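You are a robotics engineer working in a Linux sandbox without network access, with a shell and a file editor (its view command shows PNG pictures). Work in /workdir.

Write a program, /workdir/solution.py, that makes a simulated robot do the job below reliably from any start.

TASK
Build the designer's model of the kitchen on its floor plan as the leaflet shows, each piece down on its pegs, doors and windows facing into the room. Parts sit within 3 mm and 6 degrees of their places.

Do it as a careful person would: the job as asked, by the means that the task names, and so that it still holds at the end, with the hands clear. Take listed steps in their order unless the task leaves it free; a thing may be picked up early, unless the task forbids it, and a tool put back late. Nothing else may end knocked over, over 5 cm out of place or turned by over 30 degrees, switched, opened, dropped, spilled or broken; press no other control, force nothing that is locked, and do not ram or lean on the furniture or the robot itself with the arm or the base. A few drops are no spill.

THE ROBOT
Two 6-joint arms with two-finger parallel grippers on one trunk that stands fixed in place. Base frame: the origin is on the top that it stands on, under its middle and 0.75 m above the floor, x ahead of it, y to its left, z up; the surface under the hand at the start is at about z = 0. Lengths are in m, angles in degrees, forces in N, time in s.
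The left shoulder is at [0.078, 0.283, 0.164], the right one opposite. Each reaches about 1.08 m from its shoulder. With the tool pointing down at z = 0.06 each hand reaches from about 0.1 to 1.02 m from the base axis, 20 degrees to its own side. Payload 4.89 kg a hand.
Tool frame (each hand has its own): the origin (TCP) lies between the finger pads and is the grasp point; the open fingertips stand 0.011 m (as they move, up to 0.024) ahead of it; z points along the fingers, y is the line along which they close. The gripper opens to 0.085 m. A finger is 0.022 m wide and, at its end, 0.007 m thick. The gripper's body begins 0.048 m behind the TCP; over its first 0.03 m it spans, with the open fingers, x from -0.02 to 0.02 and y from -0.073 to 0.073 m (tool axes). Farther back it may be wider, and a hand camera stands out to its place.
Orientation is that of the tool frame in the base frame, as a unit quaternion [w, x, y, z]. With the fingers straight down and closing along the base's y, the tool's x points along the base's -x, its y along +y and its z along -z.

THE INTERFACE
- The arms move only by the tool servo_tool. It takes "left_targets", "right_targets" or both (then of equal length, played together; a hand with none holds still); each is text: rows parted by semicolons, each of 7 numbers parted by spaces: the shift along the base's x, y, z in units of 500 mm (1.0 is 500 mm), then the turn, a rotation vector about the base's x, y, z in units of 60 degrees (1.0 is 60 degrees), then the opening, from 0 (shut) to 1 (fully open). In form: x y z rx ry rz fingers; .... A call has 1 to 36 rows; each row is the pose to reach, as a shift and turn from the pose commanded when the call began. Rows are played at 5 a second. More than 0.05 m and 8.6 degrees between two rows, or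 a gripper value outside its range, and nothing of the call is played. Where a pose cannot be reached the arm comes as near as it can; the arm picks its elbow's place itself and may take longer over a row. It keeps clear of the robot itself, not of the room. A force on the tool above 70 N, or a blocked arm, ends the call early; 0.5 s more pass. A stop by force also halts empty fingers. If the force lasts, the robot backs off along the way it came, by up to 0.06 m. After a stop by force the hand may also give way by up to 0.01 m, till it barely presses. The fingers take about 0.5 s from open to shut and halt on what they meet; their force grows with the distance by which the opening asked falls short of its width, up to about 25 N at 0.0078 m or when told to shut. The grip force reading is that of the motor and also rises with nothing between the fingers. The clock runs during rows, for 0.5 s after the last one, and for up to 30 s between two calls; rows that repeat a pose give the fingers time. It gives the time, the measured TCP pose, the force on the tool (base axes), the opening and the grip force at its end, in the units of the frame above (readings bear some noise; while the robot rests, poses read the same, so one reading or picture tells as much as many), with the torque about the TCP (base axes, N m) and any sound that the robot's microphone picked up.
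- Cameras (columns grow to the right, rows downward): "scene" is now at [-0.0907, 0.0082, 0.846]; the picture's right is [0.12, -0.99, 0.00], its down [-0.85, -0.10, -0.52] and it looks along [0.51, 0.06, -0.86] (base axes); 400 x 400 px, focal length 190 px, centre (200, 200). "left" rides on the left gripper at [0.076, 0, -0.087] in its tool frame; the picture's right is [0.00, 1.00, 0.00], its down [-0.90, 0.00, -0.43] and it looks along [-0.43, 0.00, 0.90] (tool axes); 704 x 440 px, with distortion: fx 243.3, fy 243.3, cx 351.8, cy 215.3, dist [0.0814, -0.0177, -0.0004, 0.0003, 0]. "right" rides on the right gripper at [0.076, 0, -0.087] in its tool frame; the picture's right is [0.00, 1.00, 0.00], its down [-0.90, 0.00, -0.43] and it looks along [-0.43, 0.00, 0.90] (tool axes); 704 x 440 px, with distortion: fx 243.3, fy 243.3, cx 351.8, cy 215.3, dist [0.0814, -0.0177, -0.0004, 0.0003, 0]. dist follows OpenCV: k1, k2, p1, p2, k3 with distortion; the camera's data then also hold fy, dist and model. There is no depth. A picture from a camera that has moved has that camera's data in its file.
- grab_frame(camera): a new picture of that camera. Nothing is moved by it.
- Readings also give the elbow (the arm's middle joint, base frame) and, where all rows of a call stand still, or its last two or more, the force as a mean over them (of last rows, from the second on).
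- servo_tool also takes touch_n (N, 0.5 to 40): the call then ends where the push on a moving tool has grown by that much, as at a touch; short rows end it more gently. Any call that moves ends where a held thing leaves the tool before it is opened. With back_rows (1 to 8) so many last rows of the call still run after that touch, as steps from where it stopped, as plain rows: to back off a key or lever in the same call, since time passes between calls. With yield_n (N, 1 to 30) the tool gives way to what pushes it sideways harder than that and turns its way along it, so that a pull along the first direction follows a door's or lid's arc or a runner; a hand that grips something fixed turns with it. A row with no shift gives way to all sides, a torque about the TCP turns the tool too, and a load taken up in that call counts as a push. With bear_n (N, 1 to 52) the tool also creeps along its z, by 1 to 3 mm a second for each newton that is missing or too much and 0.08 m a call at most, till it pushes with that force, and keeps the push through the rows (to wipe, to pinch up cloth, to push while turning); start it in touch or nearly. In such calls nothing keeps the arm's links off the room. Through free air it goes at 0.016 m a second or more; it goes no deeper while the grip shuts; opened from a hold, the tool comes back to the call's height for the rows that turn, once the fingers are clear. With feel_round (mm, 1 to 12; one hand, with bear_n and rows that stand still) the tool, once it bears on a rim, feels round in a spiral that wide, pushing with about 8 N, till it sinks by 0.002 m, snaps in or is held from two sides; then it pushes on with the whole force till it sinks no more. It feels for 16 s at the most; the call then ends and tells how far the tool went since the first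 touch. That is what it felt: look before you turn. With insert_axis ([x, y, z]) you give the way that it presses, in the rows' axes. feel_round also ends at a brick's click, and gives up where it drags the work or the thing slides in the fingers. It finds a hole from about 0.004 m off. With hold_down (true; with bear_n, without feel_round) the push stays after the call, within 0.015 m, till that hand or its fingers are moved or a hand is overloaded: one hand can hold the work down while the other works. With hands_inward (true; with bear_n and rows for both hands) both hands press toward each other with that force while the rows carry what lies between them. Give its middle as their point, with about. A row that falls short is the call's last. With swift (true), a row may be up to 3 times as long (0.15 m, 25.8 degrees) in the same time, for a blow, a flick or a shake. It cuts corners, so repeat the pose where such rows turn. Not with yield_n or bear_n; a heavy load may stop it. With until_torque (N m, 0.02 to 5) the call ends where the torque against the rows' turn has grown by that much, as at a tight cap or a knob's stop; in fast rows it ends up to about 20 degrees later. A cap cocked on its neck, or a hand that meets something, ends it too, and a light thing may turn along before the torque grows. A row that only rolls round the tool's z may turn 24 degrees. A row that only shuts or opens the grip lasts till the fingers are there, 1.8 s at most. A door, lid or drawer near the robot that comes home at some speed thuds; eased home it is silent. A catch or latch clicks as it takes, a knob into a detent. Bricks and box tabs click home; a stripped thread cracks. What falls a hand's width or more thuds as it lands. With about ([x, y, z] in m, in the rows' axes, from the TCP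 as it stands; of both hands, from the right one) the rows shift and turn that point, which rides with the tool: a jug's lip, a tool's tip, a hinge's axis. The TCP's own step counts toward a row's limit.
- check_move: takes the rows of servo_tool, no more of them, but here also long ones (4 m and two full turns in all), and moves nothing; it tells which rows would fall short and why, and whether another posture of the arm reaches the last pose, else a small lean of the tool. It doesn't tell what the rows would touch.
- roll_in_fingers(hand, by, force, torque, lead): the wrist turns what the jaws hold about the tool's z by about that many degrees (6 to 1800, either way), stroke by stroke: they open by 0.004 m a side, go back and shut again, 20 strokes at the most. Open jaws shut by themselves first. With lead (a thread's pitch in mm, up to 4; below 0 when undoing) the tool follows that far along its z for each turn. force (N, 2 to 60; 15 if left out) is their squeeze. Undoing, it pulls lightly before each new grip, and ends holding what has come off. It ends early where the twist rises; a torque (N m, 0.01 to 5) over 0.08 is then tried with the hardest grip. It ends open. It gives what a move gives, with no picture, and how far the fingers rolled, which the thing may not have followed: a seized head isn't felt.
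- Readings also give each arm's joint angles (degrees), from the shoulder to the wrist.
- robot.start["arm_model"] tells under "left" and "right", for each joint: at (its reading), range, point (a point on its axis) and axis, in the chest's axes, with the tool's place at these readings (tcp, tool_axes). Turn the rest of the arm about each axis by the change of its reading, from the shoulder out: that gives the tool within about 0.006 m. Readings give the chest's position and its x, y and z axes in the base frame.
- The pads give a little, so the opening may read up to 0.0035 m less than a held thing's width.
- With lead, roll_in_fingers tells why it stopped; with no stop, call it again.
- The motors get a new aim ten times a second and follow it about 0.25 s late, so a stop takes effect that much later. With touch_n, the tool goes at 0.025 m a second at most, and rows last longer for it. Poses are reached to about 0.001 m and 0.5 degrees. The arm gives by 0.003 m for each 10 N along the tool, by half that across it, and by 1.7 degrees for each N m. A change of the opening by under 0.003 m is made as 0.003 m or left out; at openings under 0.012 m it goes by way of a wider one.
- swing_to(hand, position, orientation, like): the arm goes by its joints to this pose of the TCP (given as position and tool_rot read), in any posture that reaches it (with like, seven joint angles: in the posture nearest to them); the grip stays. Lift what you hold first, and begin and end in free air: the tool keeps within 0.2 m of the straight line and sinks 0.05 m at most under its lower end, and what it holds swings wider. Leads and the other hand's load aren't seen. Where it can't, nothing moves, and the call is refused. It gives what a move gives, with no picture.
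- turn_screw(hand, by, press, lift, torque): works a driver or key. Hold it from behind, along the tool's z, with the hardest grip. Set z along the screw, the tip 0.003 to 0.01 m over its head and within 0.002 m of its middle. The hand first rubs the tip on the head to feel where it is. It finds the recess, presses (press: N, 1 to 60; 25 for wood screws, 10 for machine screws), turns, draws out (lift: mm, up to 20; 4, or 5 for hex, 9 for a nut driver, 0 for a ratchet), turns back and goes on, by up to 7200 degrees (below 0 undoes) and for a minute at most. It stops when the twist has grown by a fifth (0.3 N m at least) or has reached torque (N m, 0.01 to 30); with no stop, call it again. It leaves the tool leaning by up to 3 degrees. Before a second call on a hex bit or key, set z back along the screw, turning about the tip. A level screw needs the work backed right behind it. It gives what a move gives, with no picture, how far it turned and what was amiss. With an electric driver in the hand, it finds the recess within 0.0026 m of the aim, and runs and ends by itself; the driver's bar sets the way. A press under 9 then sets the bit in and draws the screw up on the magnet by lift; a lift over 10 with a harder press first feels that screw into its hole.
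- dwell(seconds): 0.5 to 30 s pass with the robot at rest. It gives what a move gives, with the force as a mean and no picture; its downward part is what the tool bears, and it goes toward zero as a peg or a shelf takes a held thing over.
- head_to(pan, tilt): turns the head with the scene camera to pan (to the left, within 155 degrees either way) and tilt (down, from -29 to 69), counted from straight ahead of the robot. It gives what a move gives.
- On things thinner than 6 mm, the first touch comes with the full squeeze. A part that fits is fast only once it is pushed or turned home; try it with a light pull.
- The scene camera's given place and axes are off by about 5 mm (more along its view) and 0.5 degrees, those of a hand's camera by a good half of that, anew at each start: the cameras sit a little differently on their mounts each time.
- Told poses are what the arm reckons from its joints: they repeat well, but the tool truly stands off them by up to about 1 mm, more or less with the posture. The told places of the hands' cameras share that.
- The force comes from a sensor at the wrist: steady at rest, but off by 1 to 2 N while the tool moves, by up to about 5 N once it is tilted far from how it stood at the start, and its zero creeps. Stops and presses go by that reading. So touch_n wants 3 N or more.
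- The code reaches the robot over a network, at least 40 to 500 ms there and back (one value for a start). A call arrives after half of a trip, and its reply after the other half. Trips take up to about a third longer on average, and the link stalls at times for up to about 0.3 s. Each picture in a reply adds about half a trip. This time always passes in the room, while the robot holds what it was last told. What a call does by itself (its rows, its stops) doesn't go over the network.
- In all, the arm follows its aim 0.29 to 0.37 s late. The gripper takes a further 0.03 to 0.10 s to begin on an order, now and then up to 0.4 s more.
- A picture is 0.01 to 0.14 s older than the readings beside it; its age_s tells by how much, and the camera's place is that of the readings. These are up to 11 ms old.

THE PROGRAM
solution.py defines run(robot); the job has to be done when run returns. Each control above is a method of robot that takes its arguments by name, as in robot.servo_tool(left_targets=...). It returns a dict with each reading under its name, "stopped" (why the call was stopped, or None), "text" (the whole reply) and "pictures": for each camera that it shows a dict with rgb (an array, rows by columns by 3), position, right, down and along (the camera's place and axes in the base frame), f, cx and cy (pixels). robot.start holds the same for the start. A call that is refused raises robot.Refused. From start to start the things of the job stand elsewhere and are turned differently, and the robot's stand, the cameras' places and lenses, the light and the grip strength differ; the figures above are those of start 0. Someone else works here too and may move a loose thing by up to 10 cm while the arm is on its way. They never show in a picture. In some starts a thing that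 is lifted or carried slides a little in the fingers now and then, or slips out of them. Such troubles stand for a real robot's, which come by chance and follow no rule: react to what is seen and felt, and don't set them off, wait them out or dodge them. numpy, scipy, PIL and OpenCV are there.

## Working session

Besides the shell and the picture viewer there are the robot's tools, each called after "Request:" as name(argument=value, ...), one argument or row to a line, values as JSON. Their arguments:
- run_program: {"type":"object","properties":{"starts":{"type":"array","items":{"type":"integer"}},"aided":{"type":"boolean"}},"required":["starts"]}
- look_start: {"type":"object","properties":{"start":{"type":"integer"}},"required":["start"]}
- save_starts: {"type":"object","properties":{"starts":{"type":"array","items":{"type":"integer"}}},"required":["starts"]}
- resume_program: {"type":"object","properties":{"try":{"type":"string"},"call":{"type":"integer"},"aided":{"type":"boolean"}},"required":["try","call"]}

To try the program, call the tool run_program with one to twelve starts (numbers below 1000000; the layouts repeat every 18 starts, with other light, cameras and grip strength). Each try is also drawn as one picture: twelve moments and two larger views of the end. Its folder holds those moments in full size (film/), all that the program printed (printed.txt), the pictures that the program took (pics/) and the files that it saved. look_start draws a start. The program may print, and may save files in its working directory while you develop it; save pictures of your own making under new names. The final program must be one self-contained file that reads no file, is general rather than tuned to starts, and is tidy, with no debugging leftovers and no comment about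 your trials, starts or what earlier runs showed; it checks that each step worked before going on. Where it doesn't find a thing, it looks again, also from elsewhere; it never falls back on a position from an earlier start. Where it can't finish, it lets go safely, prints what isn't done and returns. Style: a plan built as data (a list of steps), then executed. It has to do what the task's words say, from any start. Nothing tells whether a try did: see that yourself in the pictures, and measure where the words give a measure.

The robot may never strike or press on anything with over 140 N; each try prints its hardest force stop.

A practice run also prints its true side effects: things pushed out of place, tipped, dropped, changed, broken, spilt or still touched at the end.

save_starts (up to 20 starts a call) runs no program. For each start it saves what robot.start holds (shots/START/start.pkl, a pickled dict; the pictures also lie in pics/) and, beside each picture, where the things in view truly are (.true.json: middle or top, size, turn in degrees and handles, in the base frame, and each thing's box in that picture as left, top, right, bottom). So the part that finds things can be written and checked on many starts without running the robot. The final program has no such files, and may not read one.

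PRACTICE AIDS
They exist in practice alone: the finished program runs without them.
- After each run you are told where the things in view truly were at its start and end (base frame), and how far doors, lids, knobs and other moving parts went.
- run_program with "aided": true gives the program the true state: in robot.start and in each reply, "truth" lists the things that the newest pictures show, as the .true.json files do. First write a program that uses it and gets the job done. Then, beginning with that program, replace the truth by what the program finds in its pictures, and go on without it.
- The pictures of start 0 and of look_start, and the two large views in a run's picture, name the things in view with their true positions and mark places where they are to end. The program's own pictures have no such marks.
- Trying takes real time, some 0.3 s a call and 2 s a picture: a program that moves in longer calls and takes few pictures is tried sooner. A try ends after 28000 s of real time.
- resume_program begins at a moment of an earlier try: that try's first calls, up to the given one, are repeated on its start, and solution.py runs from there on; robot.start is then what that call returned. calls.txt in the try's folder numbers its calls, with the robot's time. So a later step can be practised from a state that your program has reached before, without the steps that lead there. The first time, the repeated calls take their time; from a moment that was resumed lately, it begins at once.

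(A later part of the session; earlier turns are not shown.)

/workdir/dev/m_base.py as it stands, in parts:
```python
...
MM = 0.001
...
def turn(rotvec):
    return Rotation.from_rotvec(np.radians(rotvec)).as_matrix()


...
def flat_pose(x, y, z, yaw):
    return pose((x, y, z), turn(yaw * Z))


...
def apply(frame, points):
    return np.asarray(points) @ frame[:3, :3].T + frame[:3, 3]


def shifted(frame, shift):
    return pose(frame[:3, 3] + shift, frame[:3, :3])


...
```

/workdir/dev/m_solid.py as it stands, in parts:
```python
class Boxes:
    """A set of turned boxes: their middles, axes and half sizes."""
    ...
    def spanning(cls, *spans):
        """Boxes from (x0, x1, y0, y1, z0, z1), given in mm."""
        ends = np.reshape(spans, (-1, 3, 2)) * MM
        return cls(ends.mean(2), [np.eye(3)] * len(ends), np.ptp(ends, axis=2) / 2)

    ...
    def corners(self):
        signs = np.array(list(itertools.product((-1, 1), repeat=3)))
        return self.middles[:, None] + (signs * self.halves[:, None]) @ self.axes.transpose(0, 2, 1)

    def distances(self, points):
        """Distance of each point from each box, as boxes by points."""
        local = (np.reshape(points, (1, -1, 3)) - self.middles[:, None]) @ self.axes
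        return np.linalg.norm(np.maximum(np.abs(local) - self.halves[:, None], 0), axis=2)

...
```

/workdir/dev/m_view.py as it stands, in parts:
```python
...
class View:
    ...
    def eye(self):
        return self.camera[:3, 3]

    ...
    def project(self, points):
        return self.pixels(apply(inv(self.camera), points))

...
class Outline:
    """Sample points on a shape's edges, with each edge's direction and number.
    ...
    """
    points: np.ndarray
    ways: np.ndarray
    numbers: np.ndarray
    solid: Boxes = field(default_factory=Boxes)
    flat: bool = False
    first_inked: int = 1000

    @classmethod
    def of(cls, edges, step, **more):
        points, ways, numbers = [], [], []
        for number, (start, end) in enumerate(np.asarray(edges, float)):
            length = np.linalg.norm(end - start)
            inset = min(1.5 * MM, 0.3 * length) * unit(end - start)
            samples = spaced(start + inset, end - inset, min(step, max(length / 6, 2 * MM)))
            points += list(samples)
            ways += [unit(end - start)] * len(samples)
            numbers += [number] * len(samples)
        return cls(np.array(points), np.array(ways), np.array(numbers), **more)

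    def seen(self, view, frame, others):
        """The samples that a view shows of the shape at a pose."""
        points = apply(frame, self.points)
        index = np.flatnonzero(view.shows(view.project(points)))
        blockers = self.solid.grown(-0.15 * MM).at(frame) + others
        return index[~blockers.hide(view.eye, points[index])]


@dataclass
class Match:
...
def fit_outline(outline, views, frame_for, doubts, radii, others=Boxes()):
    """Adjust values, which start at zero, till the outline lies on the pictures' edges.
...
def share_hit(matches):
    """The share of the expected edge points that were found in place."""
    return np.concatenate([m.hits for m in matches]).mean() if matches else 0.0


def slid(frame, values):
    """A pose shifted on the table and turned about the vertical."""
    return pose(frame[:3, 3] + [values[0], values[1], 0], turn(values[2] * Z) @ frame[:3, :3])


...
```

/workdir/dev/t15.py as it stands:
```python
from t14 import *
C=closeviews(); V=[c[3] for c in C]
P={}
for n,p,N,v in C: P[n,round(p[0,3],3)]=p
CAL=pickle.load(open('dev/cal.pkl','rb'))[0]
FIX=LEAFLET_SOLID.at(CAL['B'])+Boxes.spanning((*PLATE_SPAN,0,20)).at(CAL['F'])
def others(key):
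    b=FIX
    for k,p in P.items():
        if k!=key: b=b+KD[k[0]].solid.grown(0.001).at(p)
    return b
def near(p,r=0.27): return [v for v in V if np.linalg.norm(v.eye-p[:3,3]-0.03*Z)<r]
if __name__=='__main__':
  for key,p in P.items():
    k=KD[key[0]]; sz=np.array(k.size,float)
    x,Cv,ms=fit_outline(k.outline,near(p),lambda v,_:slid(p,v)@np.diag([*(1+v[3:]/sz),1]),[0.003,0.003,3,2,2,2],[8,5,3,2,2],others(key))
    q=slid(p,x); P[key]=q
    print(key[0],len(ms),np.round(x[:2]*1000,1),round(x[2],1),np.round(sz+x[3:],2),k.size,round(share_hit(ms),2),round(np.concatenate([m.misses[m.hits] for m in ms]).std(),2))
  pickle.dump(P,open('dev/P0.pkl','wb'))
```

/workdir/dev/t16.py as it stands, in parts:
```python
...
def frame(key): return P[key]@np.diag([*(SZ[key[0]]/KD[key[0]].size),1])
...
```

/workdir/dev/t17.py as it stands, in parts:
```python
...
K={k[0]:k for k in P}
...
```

View /tmp/a.png

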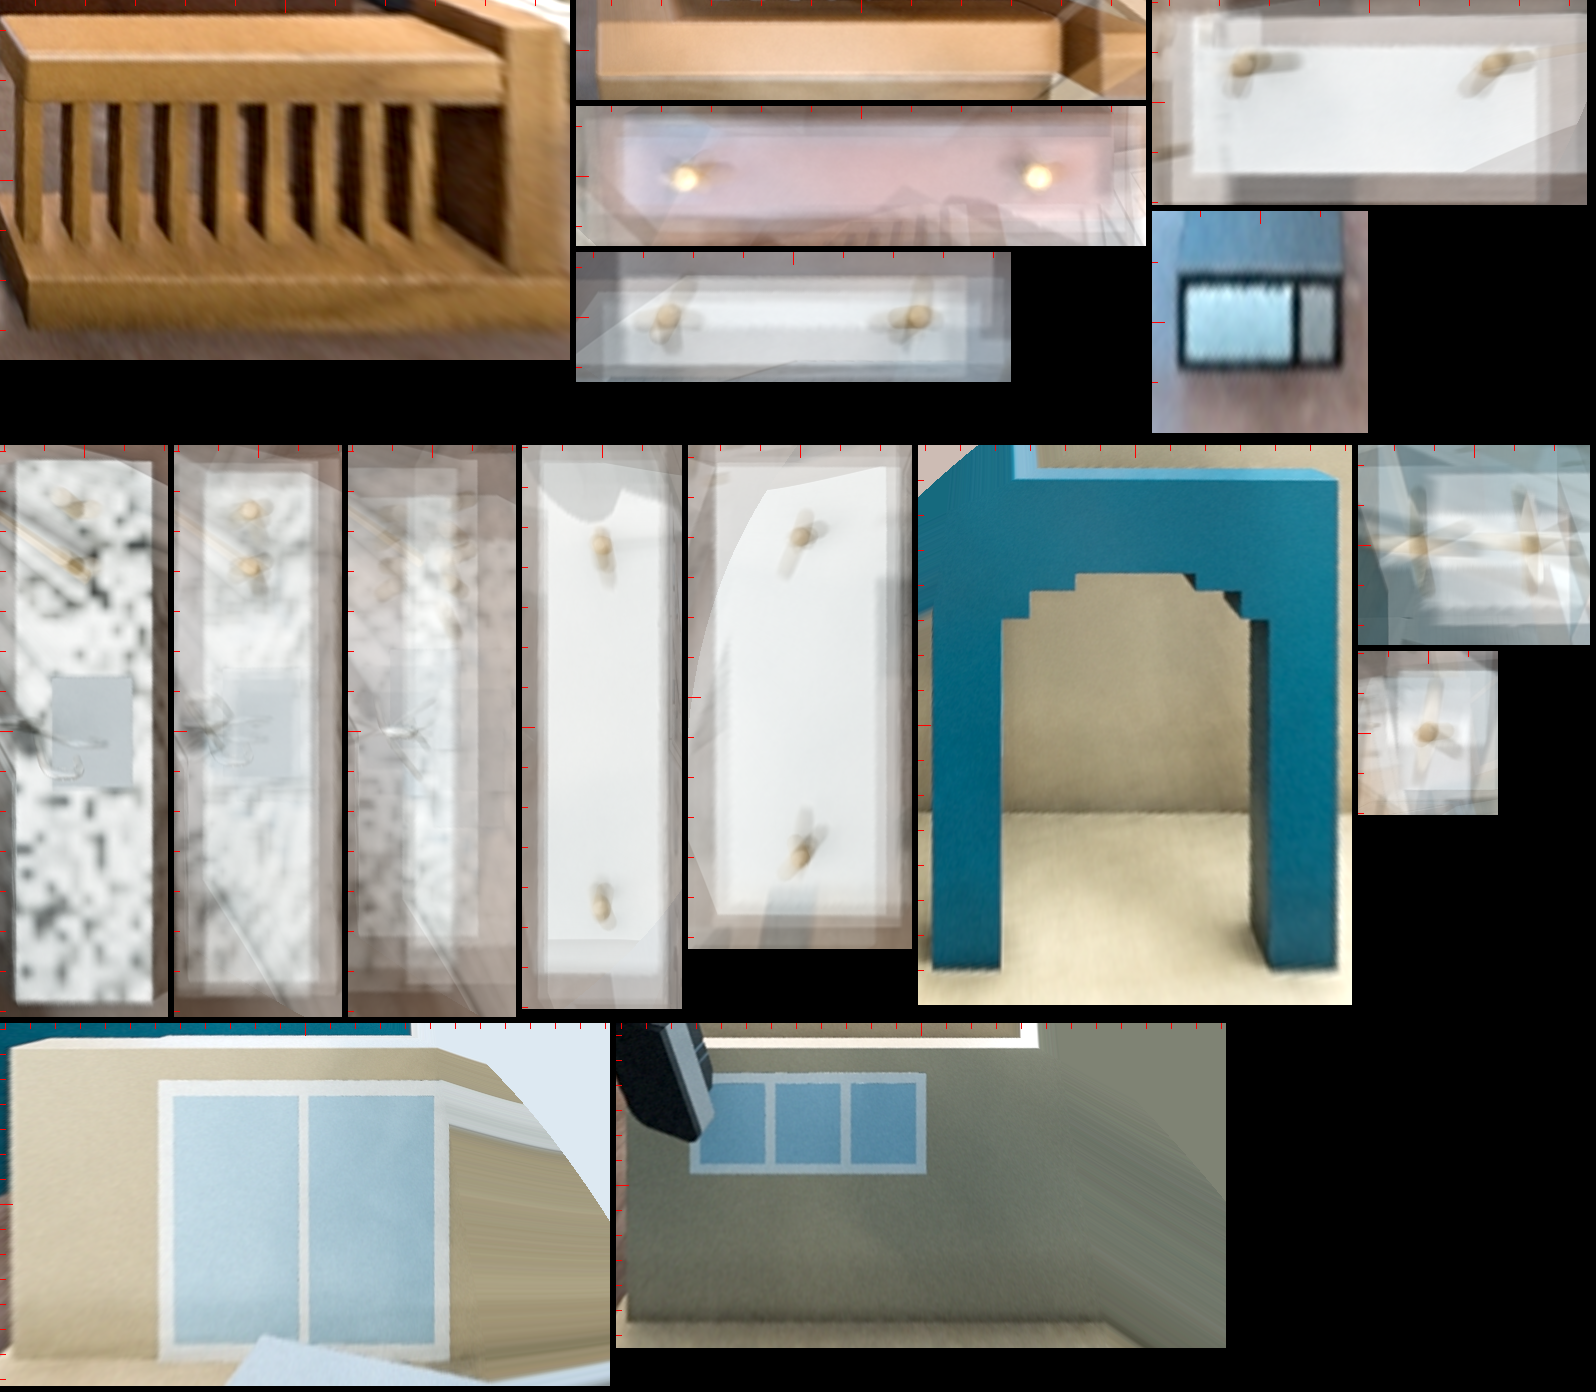

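```bash
cd /workdir; cat > dev/m_kit.py <<'E'


# ----------------------------------------------------------------------------
# The kit and the plan, in mm.  The floor plan's frame lies under the plate's middle, with x to the
# right and y to the back wall; a piece's frame lies under its middle and, once built, has those axes.
# ----------------------------------------------------------------------------

PLATE_SPAN, PLATE_TOP, PEG = (-178, 178, -131, 131), 20, 6
NEAR, RIGHT, LEFT = (0, -1, 0), (1, 0, 0), (-1, 0, 0)


def pair(x, y, about=(0, 0)):
    return (about[0] - x, about[1] - y), (about[0] + x, about[1] + y)


def peg_boxes(places, height):
    return Boxes.spanning(*[(x - 2, x + 2, y - 2, y + 2, height, height + PEG) for x, y in places])


@dataclass(frozen=True, eq=False)
class Kind:
    """A kind of piece."""
    name: str
    size: tuple
    holes: tuple
    pegs: tuple = ()
    front: tuple = None      # the side with doors or windows
    parts: tuple = ()        # its blocks, if it is more than one plain block
    fittings: tuple = ()     # what else stands out from it
    lopsided: bool = False   # its pegs or blocks tell one end from the other
    speckled: bool = False
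    round: bool = False
    racked: bool = False     # it comes standing on a peg strip

    @functools.cached_property
    def middle(self):
        return self.size[2] * MM / 2 * Z

    @functools.cached_property
    def blocks(self):
        x, y, z = self.size
        return Boxes.spanning(*(self.parts or [(-x / 2, x / 2, -y / 2, y / 2, 0, z)]))

    @functools.cached_property
    def solid(self):
        return self.blocks + peg_boxes(self.pegs, self.size[2]) + Boxes.spanning(*self.fittings)

    @functools.cached_property
    def outline(self):
        if self.round:
            return Outline.of_drum(self.size[0] * MM / 2, (self.size[2] - 1) * MM)
        return Outline.of_blocks(self.blocks, self.solid)


CHEST = Kind("drawer chest", (79, 33, 50), pair(25, 0), pair(25, 0, (0, 7.5)), NEAR, lopsided=True)
FRIDGE = Kind("fridge", (50, 42, 98), pair(14, 0), pair(14, 0), NEAR)
NICHE = Kind("beadboard niche", (79, 18, 27), pair(25, 0), pair(25, 0), NEAR)
CUPBOARD = Kind("fridge cupboard", (50, 42, 32), pair(14, 0), (), NEAR)
PANTRY = Kind("pantry", (27, 33, 125), pair(0, 8), ((0, 0),), NEAR)
CHINA = Kind("china cupboard", (79, 22, 47), pair(25, 0, (0, 2)), (), NEAR)
CROWN = Kind("crown molding", (136, 33, 12), pair(54.5, 0))
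KNEE_WALL = Kind("knee wall", (106, 20, 58), pair(35, 0), pair(35, 0))
ISLAND_BASE = Kind("island base", (48, 118, 43), pair(0, 40), pair(0, 40), RIGHT)
SINK_UNIT = Kind("sink unit", (32, 133, 41), pair(0, 45), pair(0, 45), RIGHT)
BALUSTRADE = Kind("balustrade", (106, 12, 52), pair(35, 0), lopsided=True,
                  parts=((-39, 53, -6, 6, 44, 52), (-53, 53, -7, 7, 0, 10), (-53, -39, -7, 7, 10, 58)),
                  fittings=((-39, 52, -2, 2, 10, 44),))
ISLAND_TOP = Kind("island top", (55, 126, 10), pair(0, 40))
COUNTER = Kind("sink counter", (34, 135, 10), pair(0, 45), pair(0, 7, (-2, 48)), lopsided=True, speckled=True,
               fittings=((-15, -1, -2, 2, 10, 24),))
BIN = Kind("pedal bin", (16, 16, 23), ((0, 0),), round=True)
MICROWAVE = Kind("microwave", (20, 28, 17), pair(0, 7), (), RIGHT)
ARCH = Kind("arch", (116, 12, 140), pair(48, 0), racked=True,
            parts=((-58, 58, -6, 6, 113, 140), (-58, -38, -6, 6, 0, 113), (38, 58, -6, 6, 0, 113)),
            fittings=((-38, 38, -5.5, 5.5, 100, 113),))
HUTCH_WALL = Kind("hutch wall", (224, 12, 140), pair(85, 0), racked=True)
PATIO_WALL = Kind("patio door wall", (12, 236, 125), pair(0, 90), (), LEFT, racked=True)
WINDOW_WALL = Kind("window wall", (12, 236, 110), pair(0, 90), (), RIGHT, racked=True)


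@dataclass(frozen=True, eq=False)
class Step:
    """Put a piece of a kind down on its pegs, with its frame at a point of the floor plan's frame."""
    kind: Kind
    at: tuple

    @property
    def footprint(self):
        (x, y, _), (width, depth, _) = self.at, self.kind.size
        return x - width / 2, x + width / 2, y - depth / 2, y + depth / 2


PLAN = [
    # leaflet step 2
    Step(CHEST, (89.4, 95.3, 20)), Step(FRIDGE, (-6, 90.8, 20)),
    # leaflet step 3
    Step(NICHE, (89.4, 102.8, 70)), Step(CUPBOARD, (-6, 90.8, 118)),
    # leaflet step 4
    Step(PANTRY, (35, 95.3, 20)), Step(CHINA, (89.4, 100.8, 97)), Step(PANTRY, (143.9, 95.3, 20)),
    # leaflet step 5
    Step(CROWN, (89.4, 95.3, 145)),
    # leaflet step 6
    Step(KNEE_WALL, (104.6, -109, 20)), Step(ISLAND_BASE, (-32.8, -55.2, 20)), Step(SINK_UNIT, (-140.6, -51.2, 20)),
    # leaflet step 7
    Step(BALUSTRADE, (104.6, -109, 78)), Step(ISLAND_TOP, (-32.8, -55.2, 63)), Step(COUNTER, (-140.6, -51.2, 61)),
    # leaflet step 8
    Step(BIN, (-139.8, 61.8, 20)), Step(MICROWAVE, (-142.6, -3.2, 71)),
    # leaflet step 9
    Step(ARCH, (-113.3, 119, 20)), Step(HUTCH_WALL, (59.3, 119, 20)),
    # leaflet step 10
    Step(PATIO_WALL, (165.1, -6, 20)), Step(WINDOW_WALL, (-165.1, -6, 20)),
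]
E
python - <<'E'
p='/workdir/dev/m_view.py'; s=open(p).read()
s=s.replace('''    def seen(self, view, frame, others):''','''    @classmethod
    def of_blocks(cls, blocks, solid):
        """The outer edges of blocks that may adjoin each other."""
        edges = [(corners[i], corners[i | bit]) for corners in blocks.corners()
                 for bit in (4, 2, 1) for i in range(8) if not i & bit]
        whole = cls.of(edges, 3 * MM)
        first, second = np.roll(whole.ways, 1, axis=1), np.roll(whole.ways, 2, axis=1)
        filled = sum((solid.distances(whole.points + 0.6 * MM * (a * first + b * second)) == 0).any(0)
                     for a in (-1, 1) for b in (-1, 1))
        return cls(whole.points[filled == 1], whole.ways[filled == 1], whole.numbers[filled == 1], solid)

    @classmethod
    def of_drum(cls, radius, height):
        """The two rims of an upright cylinder."""
        spokes = np.array([turn(angle * Z) @ X for angle in range(0, 360, 12)])
        core = Boxes([height / 2 * Z] * 6, [turn(angle * Z) for angle in range(0, 90, 15)],
                     [(0.7 * radius, 0.7 * radius, height / 2)] * 6)
        return cls(np.vstack([radius * spokes, radius * spokes + height * Z]), np.tile(np.cross(Z, spokes), (2, 1)),
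                   np.repeat([0, 1], len(spokes)), core)

    def seen(self, view, frame, others):''')
open(p,'w').write(s)
E
cat > dev/t18.py <<'E'
from t17 import *
key=K['balustrade']; P[key]=P[key]@flat_pose(0,0,0,180)
for nm in ('balustrade','pedal bin','arch'):
    key=K[nm]; k=KD[nm]; p=P[key]; ol=k.outline
    if k.round:
        x,Cv,ms=fit_outline(ol,near(p),lambda v,_:shifted(p,(v[0],v[1],0))@np.diag([1+v[2],1+v[2],1+v[3],1]),[0.003,0.003,0.1,0.1],[4,3,2,2],others(key)); print(x,16*(1+x[2]),22*(1+x[3]),share_hit(ms),len(ms)); continue
    x,Cv,ms=fit_outline(ol,near(p),lambda v,_:slid(p,v),[0.003,0.003,3],[4,3,2,2],others(key)); p=slid(p,x); print(nm,x,share_hit(ms))
    for n in np.unique(ol.numbers):
        A=[];b=[]
        w=ol.ways[ol.numbers==n][0]; e=[np.roll(w,1),np.roll(w,2)]
        for m in ms:
            sel=(ol.numbers[m.index]==n)&(m.strength>4)&(abs(m.misses)<1.8); Q=ol.points[m.index[sel]]
            if sel.sum()<2: continue
            p0=m.view.project(apply(p,Q)); A.append(np.column_stack([((m.view.project(apply(p,Q+MM*d))-p0)*m.normals[sel]).sum(1) for d in e])); b.append(-m.misses[sel])
        if len(A)>2 and nm=='balustrade':
            d=np.linalg.lstsq(np.vstack(A+[np.eye(2)]),np.concatenate(b+[np.zeros(2)]),rcond=None)[0]
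            c=ol.points[ol.numbers==n].mean(0)*1000
            print('  ',n,'xyz'[np.argmax(w)],c.round(0),(c+d@np.array(e)).round(1),len(A))
E
python dev/t18.py
```

```text
balustrade [-2.60290642e-04 -3.28683192e-05  4.19410236e-03] 0.6551550289891606
   0 x [ 7. -6. 44.] [ 7.  -5.8 42.7] 12
   1 x [ 7. -6. 52.] [ 7.  -5.6 51.5] 19
   2 x [ 7.  6. 44.] [ 7.   6.  43.2] 7
   3 x [ 7.  6. 52.] [ 7.   6.  51.3] 19
   6 y [53.  0. 44.] [52.9  0.  43.2] 7
   7 y [53.  0. 52.] [52.7  0.  51.6] 18
   10 z [53. -6. 48.] [52.9 -5.5 48. ] 15
   11 z [53.  6. 48.] [52.8  5.8 48. ] 9
   12 x [ 0. -7.  0.] [ 0.  -7.  -0.3] 10
   13 x [ 7. -7. 10.] [ 7.4 -6.9  9.4] 13
   14 x [0. 7. 0.] [0.  6.8 0.1] 6
   15 x [ 7.  7. 10.] [7.4 6.9 9.3] 7
   16 y [-53.   0.   0.] [-52.8   0.   -0.2] 6
   18 y [53.  0.  0.] [53.1  0.   0.4] 7
   19 y [53.  0. 10.] [52.9  0.   9.7] 14
   20 z [-53.  -7.   5.] [-53.1  -7.    5. ] 6
   21 z [-53.   7.   5.] [-52.2   7.4   5. ] 8
   22 z [53. -7.  5.] [53.2 -6.7  5. ] 14
   23 z [53.  7.  5.] [52.8  6.8  5. ] 7
   25 x [-46.  -7.  58.] [-46.   -6.6  58. ] 13
   27 x [-46.   7.  58.] [-46.    6.3  57.8] 12
   29 y [-53.   0.  58.] [-52.9   0.   57.8] 16
   31 y [-39.   0.  58.] [-39.3   0.   58.4] 9
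   32 z [-53.  -7.  34.] [-53.4  -6.8  34. ] 8
   33 z [-53.   7.  34.] [-52.8   6.1  34. ] 8
   34 z [-39.  -7.  34.] [-39.   -6.9  34. ] 11
   35 z [-39.   7.  34.] [-40.    6.5  34. ] 7
[ 8.30456984e-05 -2.13424300e-04  1.17200193e-02 -2.61451656e-03] 16.187520308004455 21.942480635766973 0.9054325955734407 14
arch [-5.87423171e-05 -5.43073117e-05 -2.64293026e-01] 0.9261501210653753
```

```bash
cd /workdir/dev && ls -la && cat build.sh && cat m_base.py m_solid.py m_body.py
```

```text
total 216
drwxr-xr-x 2 agent agent  4096 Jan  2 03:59 .
drwxr-xr-x 7 agent agent  4096 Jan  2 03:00 ..
-rw-r--r-- 1 agent agent 18050 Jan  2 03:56 P0.pkl
-rwxr-xr-x 1 agent agent   309 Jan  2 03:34 build.sh
-rw-r--r-- 1 agent agent 12212 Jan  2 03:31 cal.pkl
-rw-r--r-- 1 agent agent  1462 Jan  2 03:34 dv.py
-rw-r--r-- 1 agent agent   595 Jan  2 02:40 ex1.py
-rw-r--r-- 1 agent agent  1037 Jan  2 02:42 ex2.py
-rw-r--r-- 1 agent agent  1240 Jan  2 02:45 ex3.py
-rw-r--r-- 1 agent agent  4215 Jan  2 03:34 m_arm.py
-rw-r--r-- 1 agent agent  1589 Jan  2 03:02 m_base.py
-rw-r--r-- 1 agent agent  4604 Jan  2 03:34 m_body.py
-rw-r--r-- 1 agent agent  1146 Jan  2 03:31 m_detect.py
-rw-r--r-- 1 agent agent  2975 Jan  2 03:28 m_floor.py
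-rw-r--r-- 1 agent agent  4972 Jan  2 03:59 m_kit.py
-rw-r--r-- 1 agent agent  5041 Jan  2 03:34 m_plan.py
-rw-r--r-- 1 agent agent  4130 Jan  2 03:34 m_solid.py
-rw-r--r-- 1 agent agent 13464 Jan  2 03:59 m_view.py
-rw-r--r-- 1 agent agent  1834 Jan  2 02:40 mlib.py
-rw-r--r-- 1 agent agent   866 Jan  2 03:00 t1.py
-rw-r--r-- 1 agent agent   845 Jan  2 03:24 t10.py
-rw-r--r-- 1 agent agent   925 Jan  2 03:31 t11.py
-rw-r--r-- 1 agent agent   457 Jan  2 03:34 t12.py
-rw-r--r-- 1 agent agent  1072 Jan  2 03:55 t13.py
-rw-r--r-- 1 agent agent   965 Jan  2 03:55 t14.py
-rw-r--r-- 1 agent agent   906 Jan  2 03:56 t15.py
-rw-r--r-- 1 agent agent  1824 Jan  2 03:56 t16.py
-rw-r--r-- 1 agent agent  2410 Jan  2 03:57 t17.py
-rw-r--r-- 1 agent agent  1277 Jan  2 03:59 t18.py
-rw-r--r-- 1 agent agent   394 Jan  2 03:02 t2.py
-rw-r--r-- 1 agent agent  2366 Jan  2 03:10 t3.py
-rw-r--r-- 1 agent agent   496 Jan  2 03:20 t4.py
-rw-r--r-- 1 agent agent  1258 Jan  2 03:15 t5.py
-rw-r--r-- 1 agent agent  1480 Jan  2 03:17 t6.py
-rw-r--r-- 1 agent agent   364 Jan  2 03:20 t7.py
-rw-r--r-- 1 agent agent   647 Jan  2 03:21 t8.py
-rw-r--r-- 1 agent agent  1126 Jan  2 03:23 t9.py
-rw-r--r-- 1 agent agent  1607 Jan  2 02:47 util.py
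-rw-r--r-- 1 agent agent  3231 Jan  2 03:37 x_close.py
-rw-r--r-- 1 agent agent  3164 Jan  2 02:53 x_survey.py
#!/bin/bash
# usage: build.sh [extra files]; concatenates the modules into solution.py
cd /workdir/dev
cat $(for m in base solid body view kit floor detect arm plan grip work; do [ -f m_$m.py ] && echo m_$m.py; done) "$@" > ../solution.py
python -c "import ast;ast.parse(open('/workdir/solution.py').read())"
import functools
import itertools
from dataclasses import dataclass, field

import cv2
import numpy as np
from scipy import ndimage
from scipy.spatial.transform import Rotation

# ----------------------------------------------------------------------------
# Geometry.  A pose is a 4 x 4 matrix; lengths are in m and angles in degrees.
# ----------------------------------------------------------------------------

MM = 0.001
X, Y, Z = np.eye(3)


def turn(rotvec):
    return Rotation.from_rotvec(np.radians(rotvec)).as_matrix()


def rotvec_of(matrix):
    return np.degrees(Rotation.from_matrix(matrix[:3, :3]).as_rotvec())


def pose(position=(0, 0, 0), axes=np.eye(3)):
    result = np.eye(4)
    result[:3, :3], result[:3, 3] = axes, position
    return result


def flat_pose(x, y, z, yaw):
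    return pose((x, y, z), turn(yaw * Z))


def inv(frame):
    return pose(-frame[:3, :3].T @ frame[:3, 3], frame[:3, :3].T)


def apply(frame, points):
    return np.asarray(points) @ frame[:3, :3].T + frame[:3, 3]


def shifted(frame, shift):
    return pose(frame[:3, 3] + shift, frame[:3, :3])


def yaw_of(frame):
    return np.degrees(np.arctan2(frame[1, 0], frame[0, 0]))


def wrap(angle):
    return (angle + 180) % 360 - 180


def unit(vectors):
    return vectors / np.maximum(np.linalg.norm(vectors, axis=-1, keepdims=True), 1e-12)


def spaced(start, end, step):
    """Points from start to end, at most a step apart."""
    start, end = np.asarray(start, float), np.asarray(end, float)
    return np.linspace(start, end, int(np.ceil(np.linalg.norm(end - start) / step)) + 1)


class Boxes:
    """A set of turned boxes: their middles, axes and half sizes."""

    def __init__(self, middles=(), axes=(), halves=()):
        self.middles = np.reshape(middles, (-1, 3))
        self.axes = np.reshape(axes, (-1, 3, 3))
        self.halves = np.reshape(halves, (-1, 3))

    @classmethod
    def spanning(cls, *spans):
        """Boxes from (x0, x1, y0, y1, z0, z1), given in mm."""
        ends = np.reshape(spans, (-1, 3, 2)) * MM
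        return cls(ends.mean(2), [np.eye(3)] * len(ends), np.ptp(ends, axis=2) / 2)

    def __len__(self):
        return len(self.middles)

    def __add__(self, other):
        return Boxes(*(np.concatenate([getattr(self, name), getattr(other, name)])
                       for name in ("middles", "axes", "halves")))

    def __getitem__(self, index):
        return Boxes(self.middles[index], self.axes[index], self.halves[index])

    def at(self, frame):
        return Boxes(apply(frame, self.middles), frame[:3, :3] @ self.axes, self.halves)

    def grown(self, margin):
        return Boxes(self.middles, self.axes, self.halves + margin)

    def widened(self, margin):
        """The boxes grown sideways only."""
        return Boxes(self.middles, self.axes, self.halves + margin * np.sqrt(np.maximum(1 - self.axes[:, 2] ** 2, 0)))

    def corners(self):
        signs = np.array(list(itertools.product((-1, 1), repeat=3)))
        return self.middles[:, None] + (signs * self.halves[:, None]) @ self.axes.transpose(0, 2, 1)

    def distances(self, points):
        """Distance of each point from each box, as boxes by points."""
        local = (np.reshape(points, (1, -1, 3)) - self.middles[:, None]) @ self.axes
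        return np.linalg.norm(np.maximum(np.abs(local) - self.halves[:, None], 0), axis=2)

    def hide(self, eye, points):
        """Which of the points lie behind or inside a box, as seen from the eye."""
        origin = (eye - self.middles)[:, None] @ self.axes
        ways = (points - eye) @ self.axes + 1e-12
        near = (-np.sign(ways) * self.halves[:, None] - origin) / ways
        far = (np.sign(ways) * self.halves[:, None] - origin) / ways
        enter, leave = near.max(2), far.min(2)
        return ((enter < leave) & (enter < 1) & (leave > 0)).any(0)

    def gap(self, other, enough=0.05):
        """The least gap to the other boxes, below zero where they overlap."""
        if not len(self) or not len(other):
            return enough
        reach = np.linalg.norm(self.halves, axis=1)
        theirs, mine = np.nonzero(other.distances(self.middles) - reach < enough)
        if not len(mine):
            return enough
        first, second = self.axes[mine].transpose(0, 2, 1), other.axes[theirs].transpose(0, 2, 1)
        crossed = unit(np.cross(first[:, :, None], second[:, None]).reshape(-1, 9, 3))
        ways = np.concatenate([first, second, crossed], axis=1)
        apart = np.abs(ways @ (other.middles[theirs] - self.middles[mine])[:, :, None])
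        apart -= np.abs(ways @ self.axes[mine]) @ self.halves[mine][:, :, None]
        apart -= np.abs(ways @ other.axes[theirs]) @ other.halves[theirs][:, :, None]
        apart[np.linalg.norm(ways, axis=2) < 0.5] = -np.inf
        return min(enough, apart.max(axis=1).min())


@dataclass
class Balls:
    """A set of balls, which stands for the round links of an arm."""
    middles: np.ndarray
    radii: np.ndarray

    def __add__(self, other):
        return Balls(np.vstack([self.middles, other.middles]), np.r_[self.radii, other.radii])

    def gap(self, other):
        if isinstance(other, Boxes):
            return (other.distances(self.middles) - self.radii).min(initial=1.0)
        apart = np.linalg.norm(self.middles[:, None] - other.middles, axis=2)
        return (apart - self.radii[:, None] - other.radii).min()

    def hide(self, eye, points):
        ways, offsets = unit(points - eye), self.middles - eye
        along = ways @ offsets.T
        aside = (offsets ** 2).sum(1) - along ** 2
        before = along < np.linalg.norm(points - eye, axis=1)[:, None]
        return ((aside < self.radii ** 2) & (along > 0) & before).any(1)


# ----------------------------------------------------------------------------
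# The robot's shape
# ----------------------------------------------------------------------------

DOWN = np.diag([-1.0, 1.0, -1.0])
FULL_OPENING = 0.085
WRIST_BEHIND_TCP, WRIST_ASIDE, WRIST_LINK = 0.242, 0.134, 0.1
UPPER_ARM, FOREARM = 0.425, 0.392
CAMERA_AT = np.array([0.076, 0, -0.087])
HEAD_POST = Boxes.spanning((-160, 35, -45, 45, 0, 60), (-160, -15, -35, 35, 0, 900))


def tool_pose(position, yaw, lean=(0, 0, 0)):
    """The tool pointing down, turned by yaw and then leaned by a rotation vector."""
    return pose(position, turn(lean) @ turn(yaw * Z) @ DOWN)


def fingertip_reach(width):
    """How far the fingertips stand ahead of the TCP at an opening."""
    return np.sqrt(0.0571 ** 2 - (0.0376 - (FULL_OPENING - width) / 2) ** 2) - 0.0323


@functools.lru_cache(maxsize=None)
def hand_boxes(width_mm):
    """The gripper in the tool frame: the two pads first, the camera and its stalk last."""
    half, tip = width_mm / 2, fingertip_reach(width_mm * MM) / MM
    knee = (59, -62 - 0.58 * half)
    bars = [((half + 3.5, tip - 34.5), (half + 3.5, tip - 3.5), 7, 22),
            ((half + 10, tip - 40), (half + 10, tip - 9), 6, 15),
            ((half + 8, tip - 43), (half + 24.5, tip - 52), 13, 28),
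            ((half + 7.5, tip - 44), (12.7, -79), 12, 39),
            ((half + 24.5, tip - 52), knee, 13, 28),
            (knee, (30, -86), 14, 20)]
    boxes = Boxes()
    for start, end, thickness, breadth in bars:
        for side in (1, -1):
            ends = np.array([(0, side * y, z) for y, z in (start, end)]) * MM
            way = unit(ends[1] - ends[0])
            size = breadth * MM, thickness * MM, np.linalg.norm(ends[1] - ends[0]) + thickness * MM
            boxes += Boxes(ends.mean(0), np.column_stack([X, np.cross(way, X), way]), np.divide(size, 2))
    return boxes + Boxes.spanning((-15, 15, -22, 22, -104, -49), (-15, 15, -42, 42, -104, -66),
                                  (-38, 38, -38, 38, -160, -102), (-58, -37, -17, 17, -123, -82),
                                  (37, 66, -4, 4, -126, -104), (62, 97, -12, 12, -118, -81))


def hand_at(tool, width):
    return hand_boxes(round(width / MM)).at(tool)


@dataclass
class Posture:
    """How an arm stands for a tool pose: its plane's heading, its wrist's turn and its links."""
    heading: float
    twist: float
    foot: Balls
    upper: Balls
    lower: Balls

    @property
    def links(self):
        return self.foot + self.upper + self.lower


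def tubes(*parts):
    """Balls along tubes, each given by its two ends and its radius."""
    chains = [spaced(start, end, 0.5 * radius) for start, end, radius in parts]
    return Balls(np.vstack(chains), np.repeat([part[2] for part in parts], [len(chain) for chain in chains]))


def posture_for(shoulder, tool):
    """The elbow-up posture that reaches a tool pose, or None."""
    inward = -np.sign(shoulder[1])
    along = tool[:3, 2]
    wrist = tool[:3, 3] - WRIST_BEHIND_TCP * along
    offset = wrist - shoulder
    radius = np.hypot(*offset[:2])
    if radius < WRIST_ASIDE + 0.01:
        return None
    heading = np.arctan2(offset[1], offset[0]) - inward * np.arcsin(WRIST_ASIDE / radius)
    ahead = np.array([np.cos(heading), np.sin(heading), 0])
    across = np.cross(Z, ahead)
    aside = inward * across
    hinge = unit(np.cross(along, across))
    twist = np.degrees(np.arctan2(np.cross(hinge, tool[:3, 0]) @ along, -hinge @ tool[:3, 0]))
    fore_end = wrist - WRIST_LINK * hinge - WRIST_ASIDE * aside
    chord = fore_end - shoulder
    length = np.linalg.norm(chord)
    if not 0.13 < length < UPPER_ARM + FOREARM - 0.01:
        return None
    part = (length ** 2 + UPPER_ARM ** 2 - FOREARM ** 2) / (2 * length)
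    elbow = (shoulder + part * unit(chord)
             + np.sqrt(UPPER_ARM ** 2 - part ** 2) * np.cross(unit(chord), across))
    foot = tubes((shoulder * [1, 1, -0.2], shoulder * [1, 1, -0.15], 0.082),
                 (shoulder * [1, 1, 0.2], shoulder + 0.02 * Z, 0.062))
    upper = tubes((shoulder, shoulder + 0.165 * aside, 0.062),
                  (shoulder + 0.138 * aside, elbow + 0.138 * aside, 0.055),
                  (elbow + 0.165 * aside, elbow + 0.01 * aside, 0.062))
    lower = tubes((elbow, fore_end, 0.043),
                  (fore_end - 0.02 * aside, fore_end + WRIST_ASIDE * aside, 0.043),
                  (wrist - (WRIST_LINK + 0.03) * hinge, wrist, 0.043),
                  (wrist - 0.03 * along, wrist + 0.08 * along, 0.043))
    return Posture(np.degrees(heading), twist, foot, upper, lower)
```

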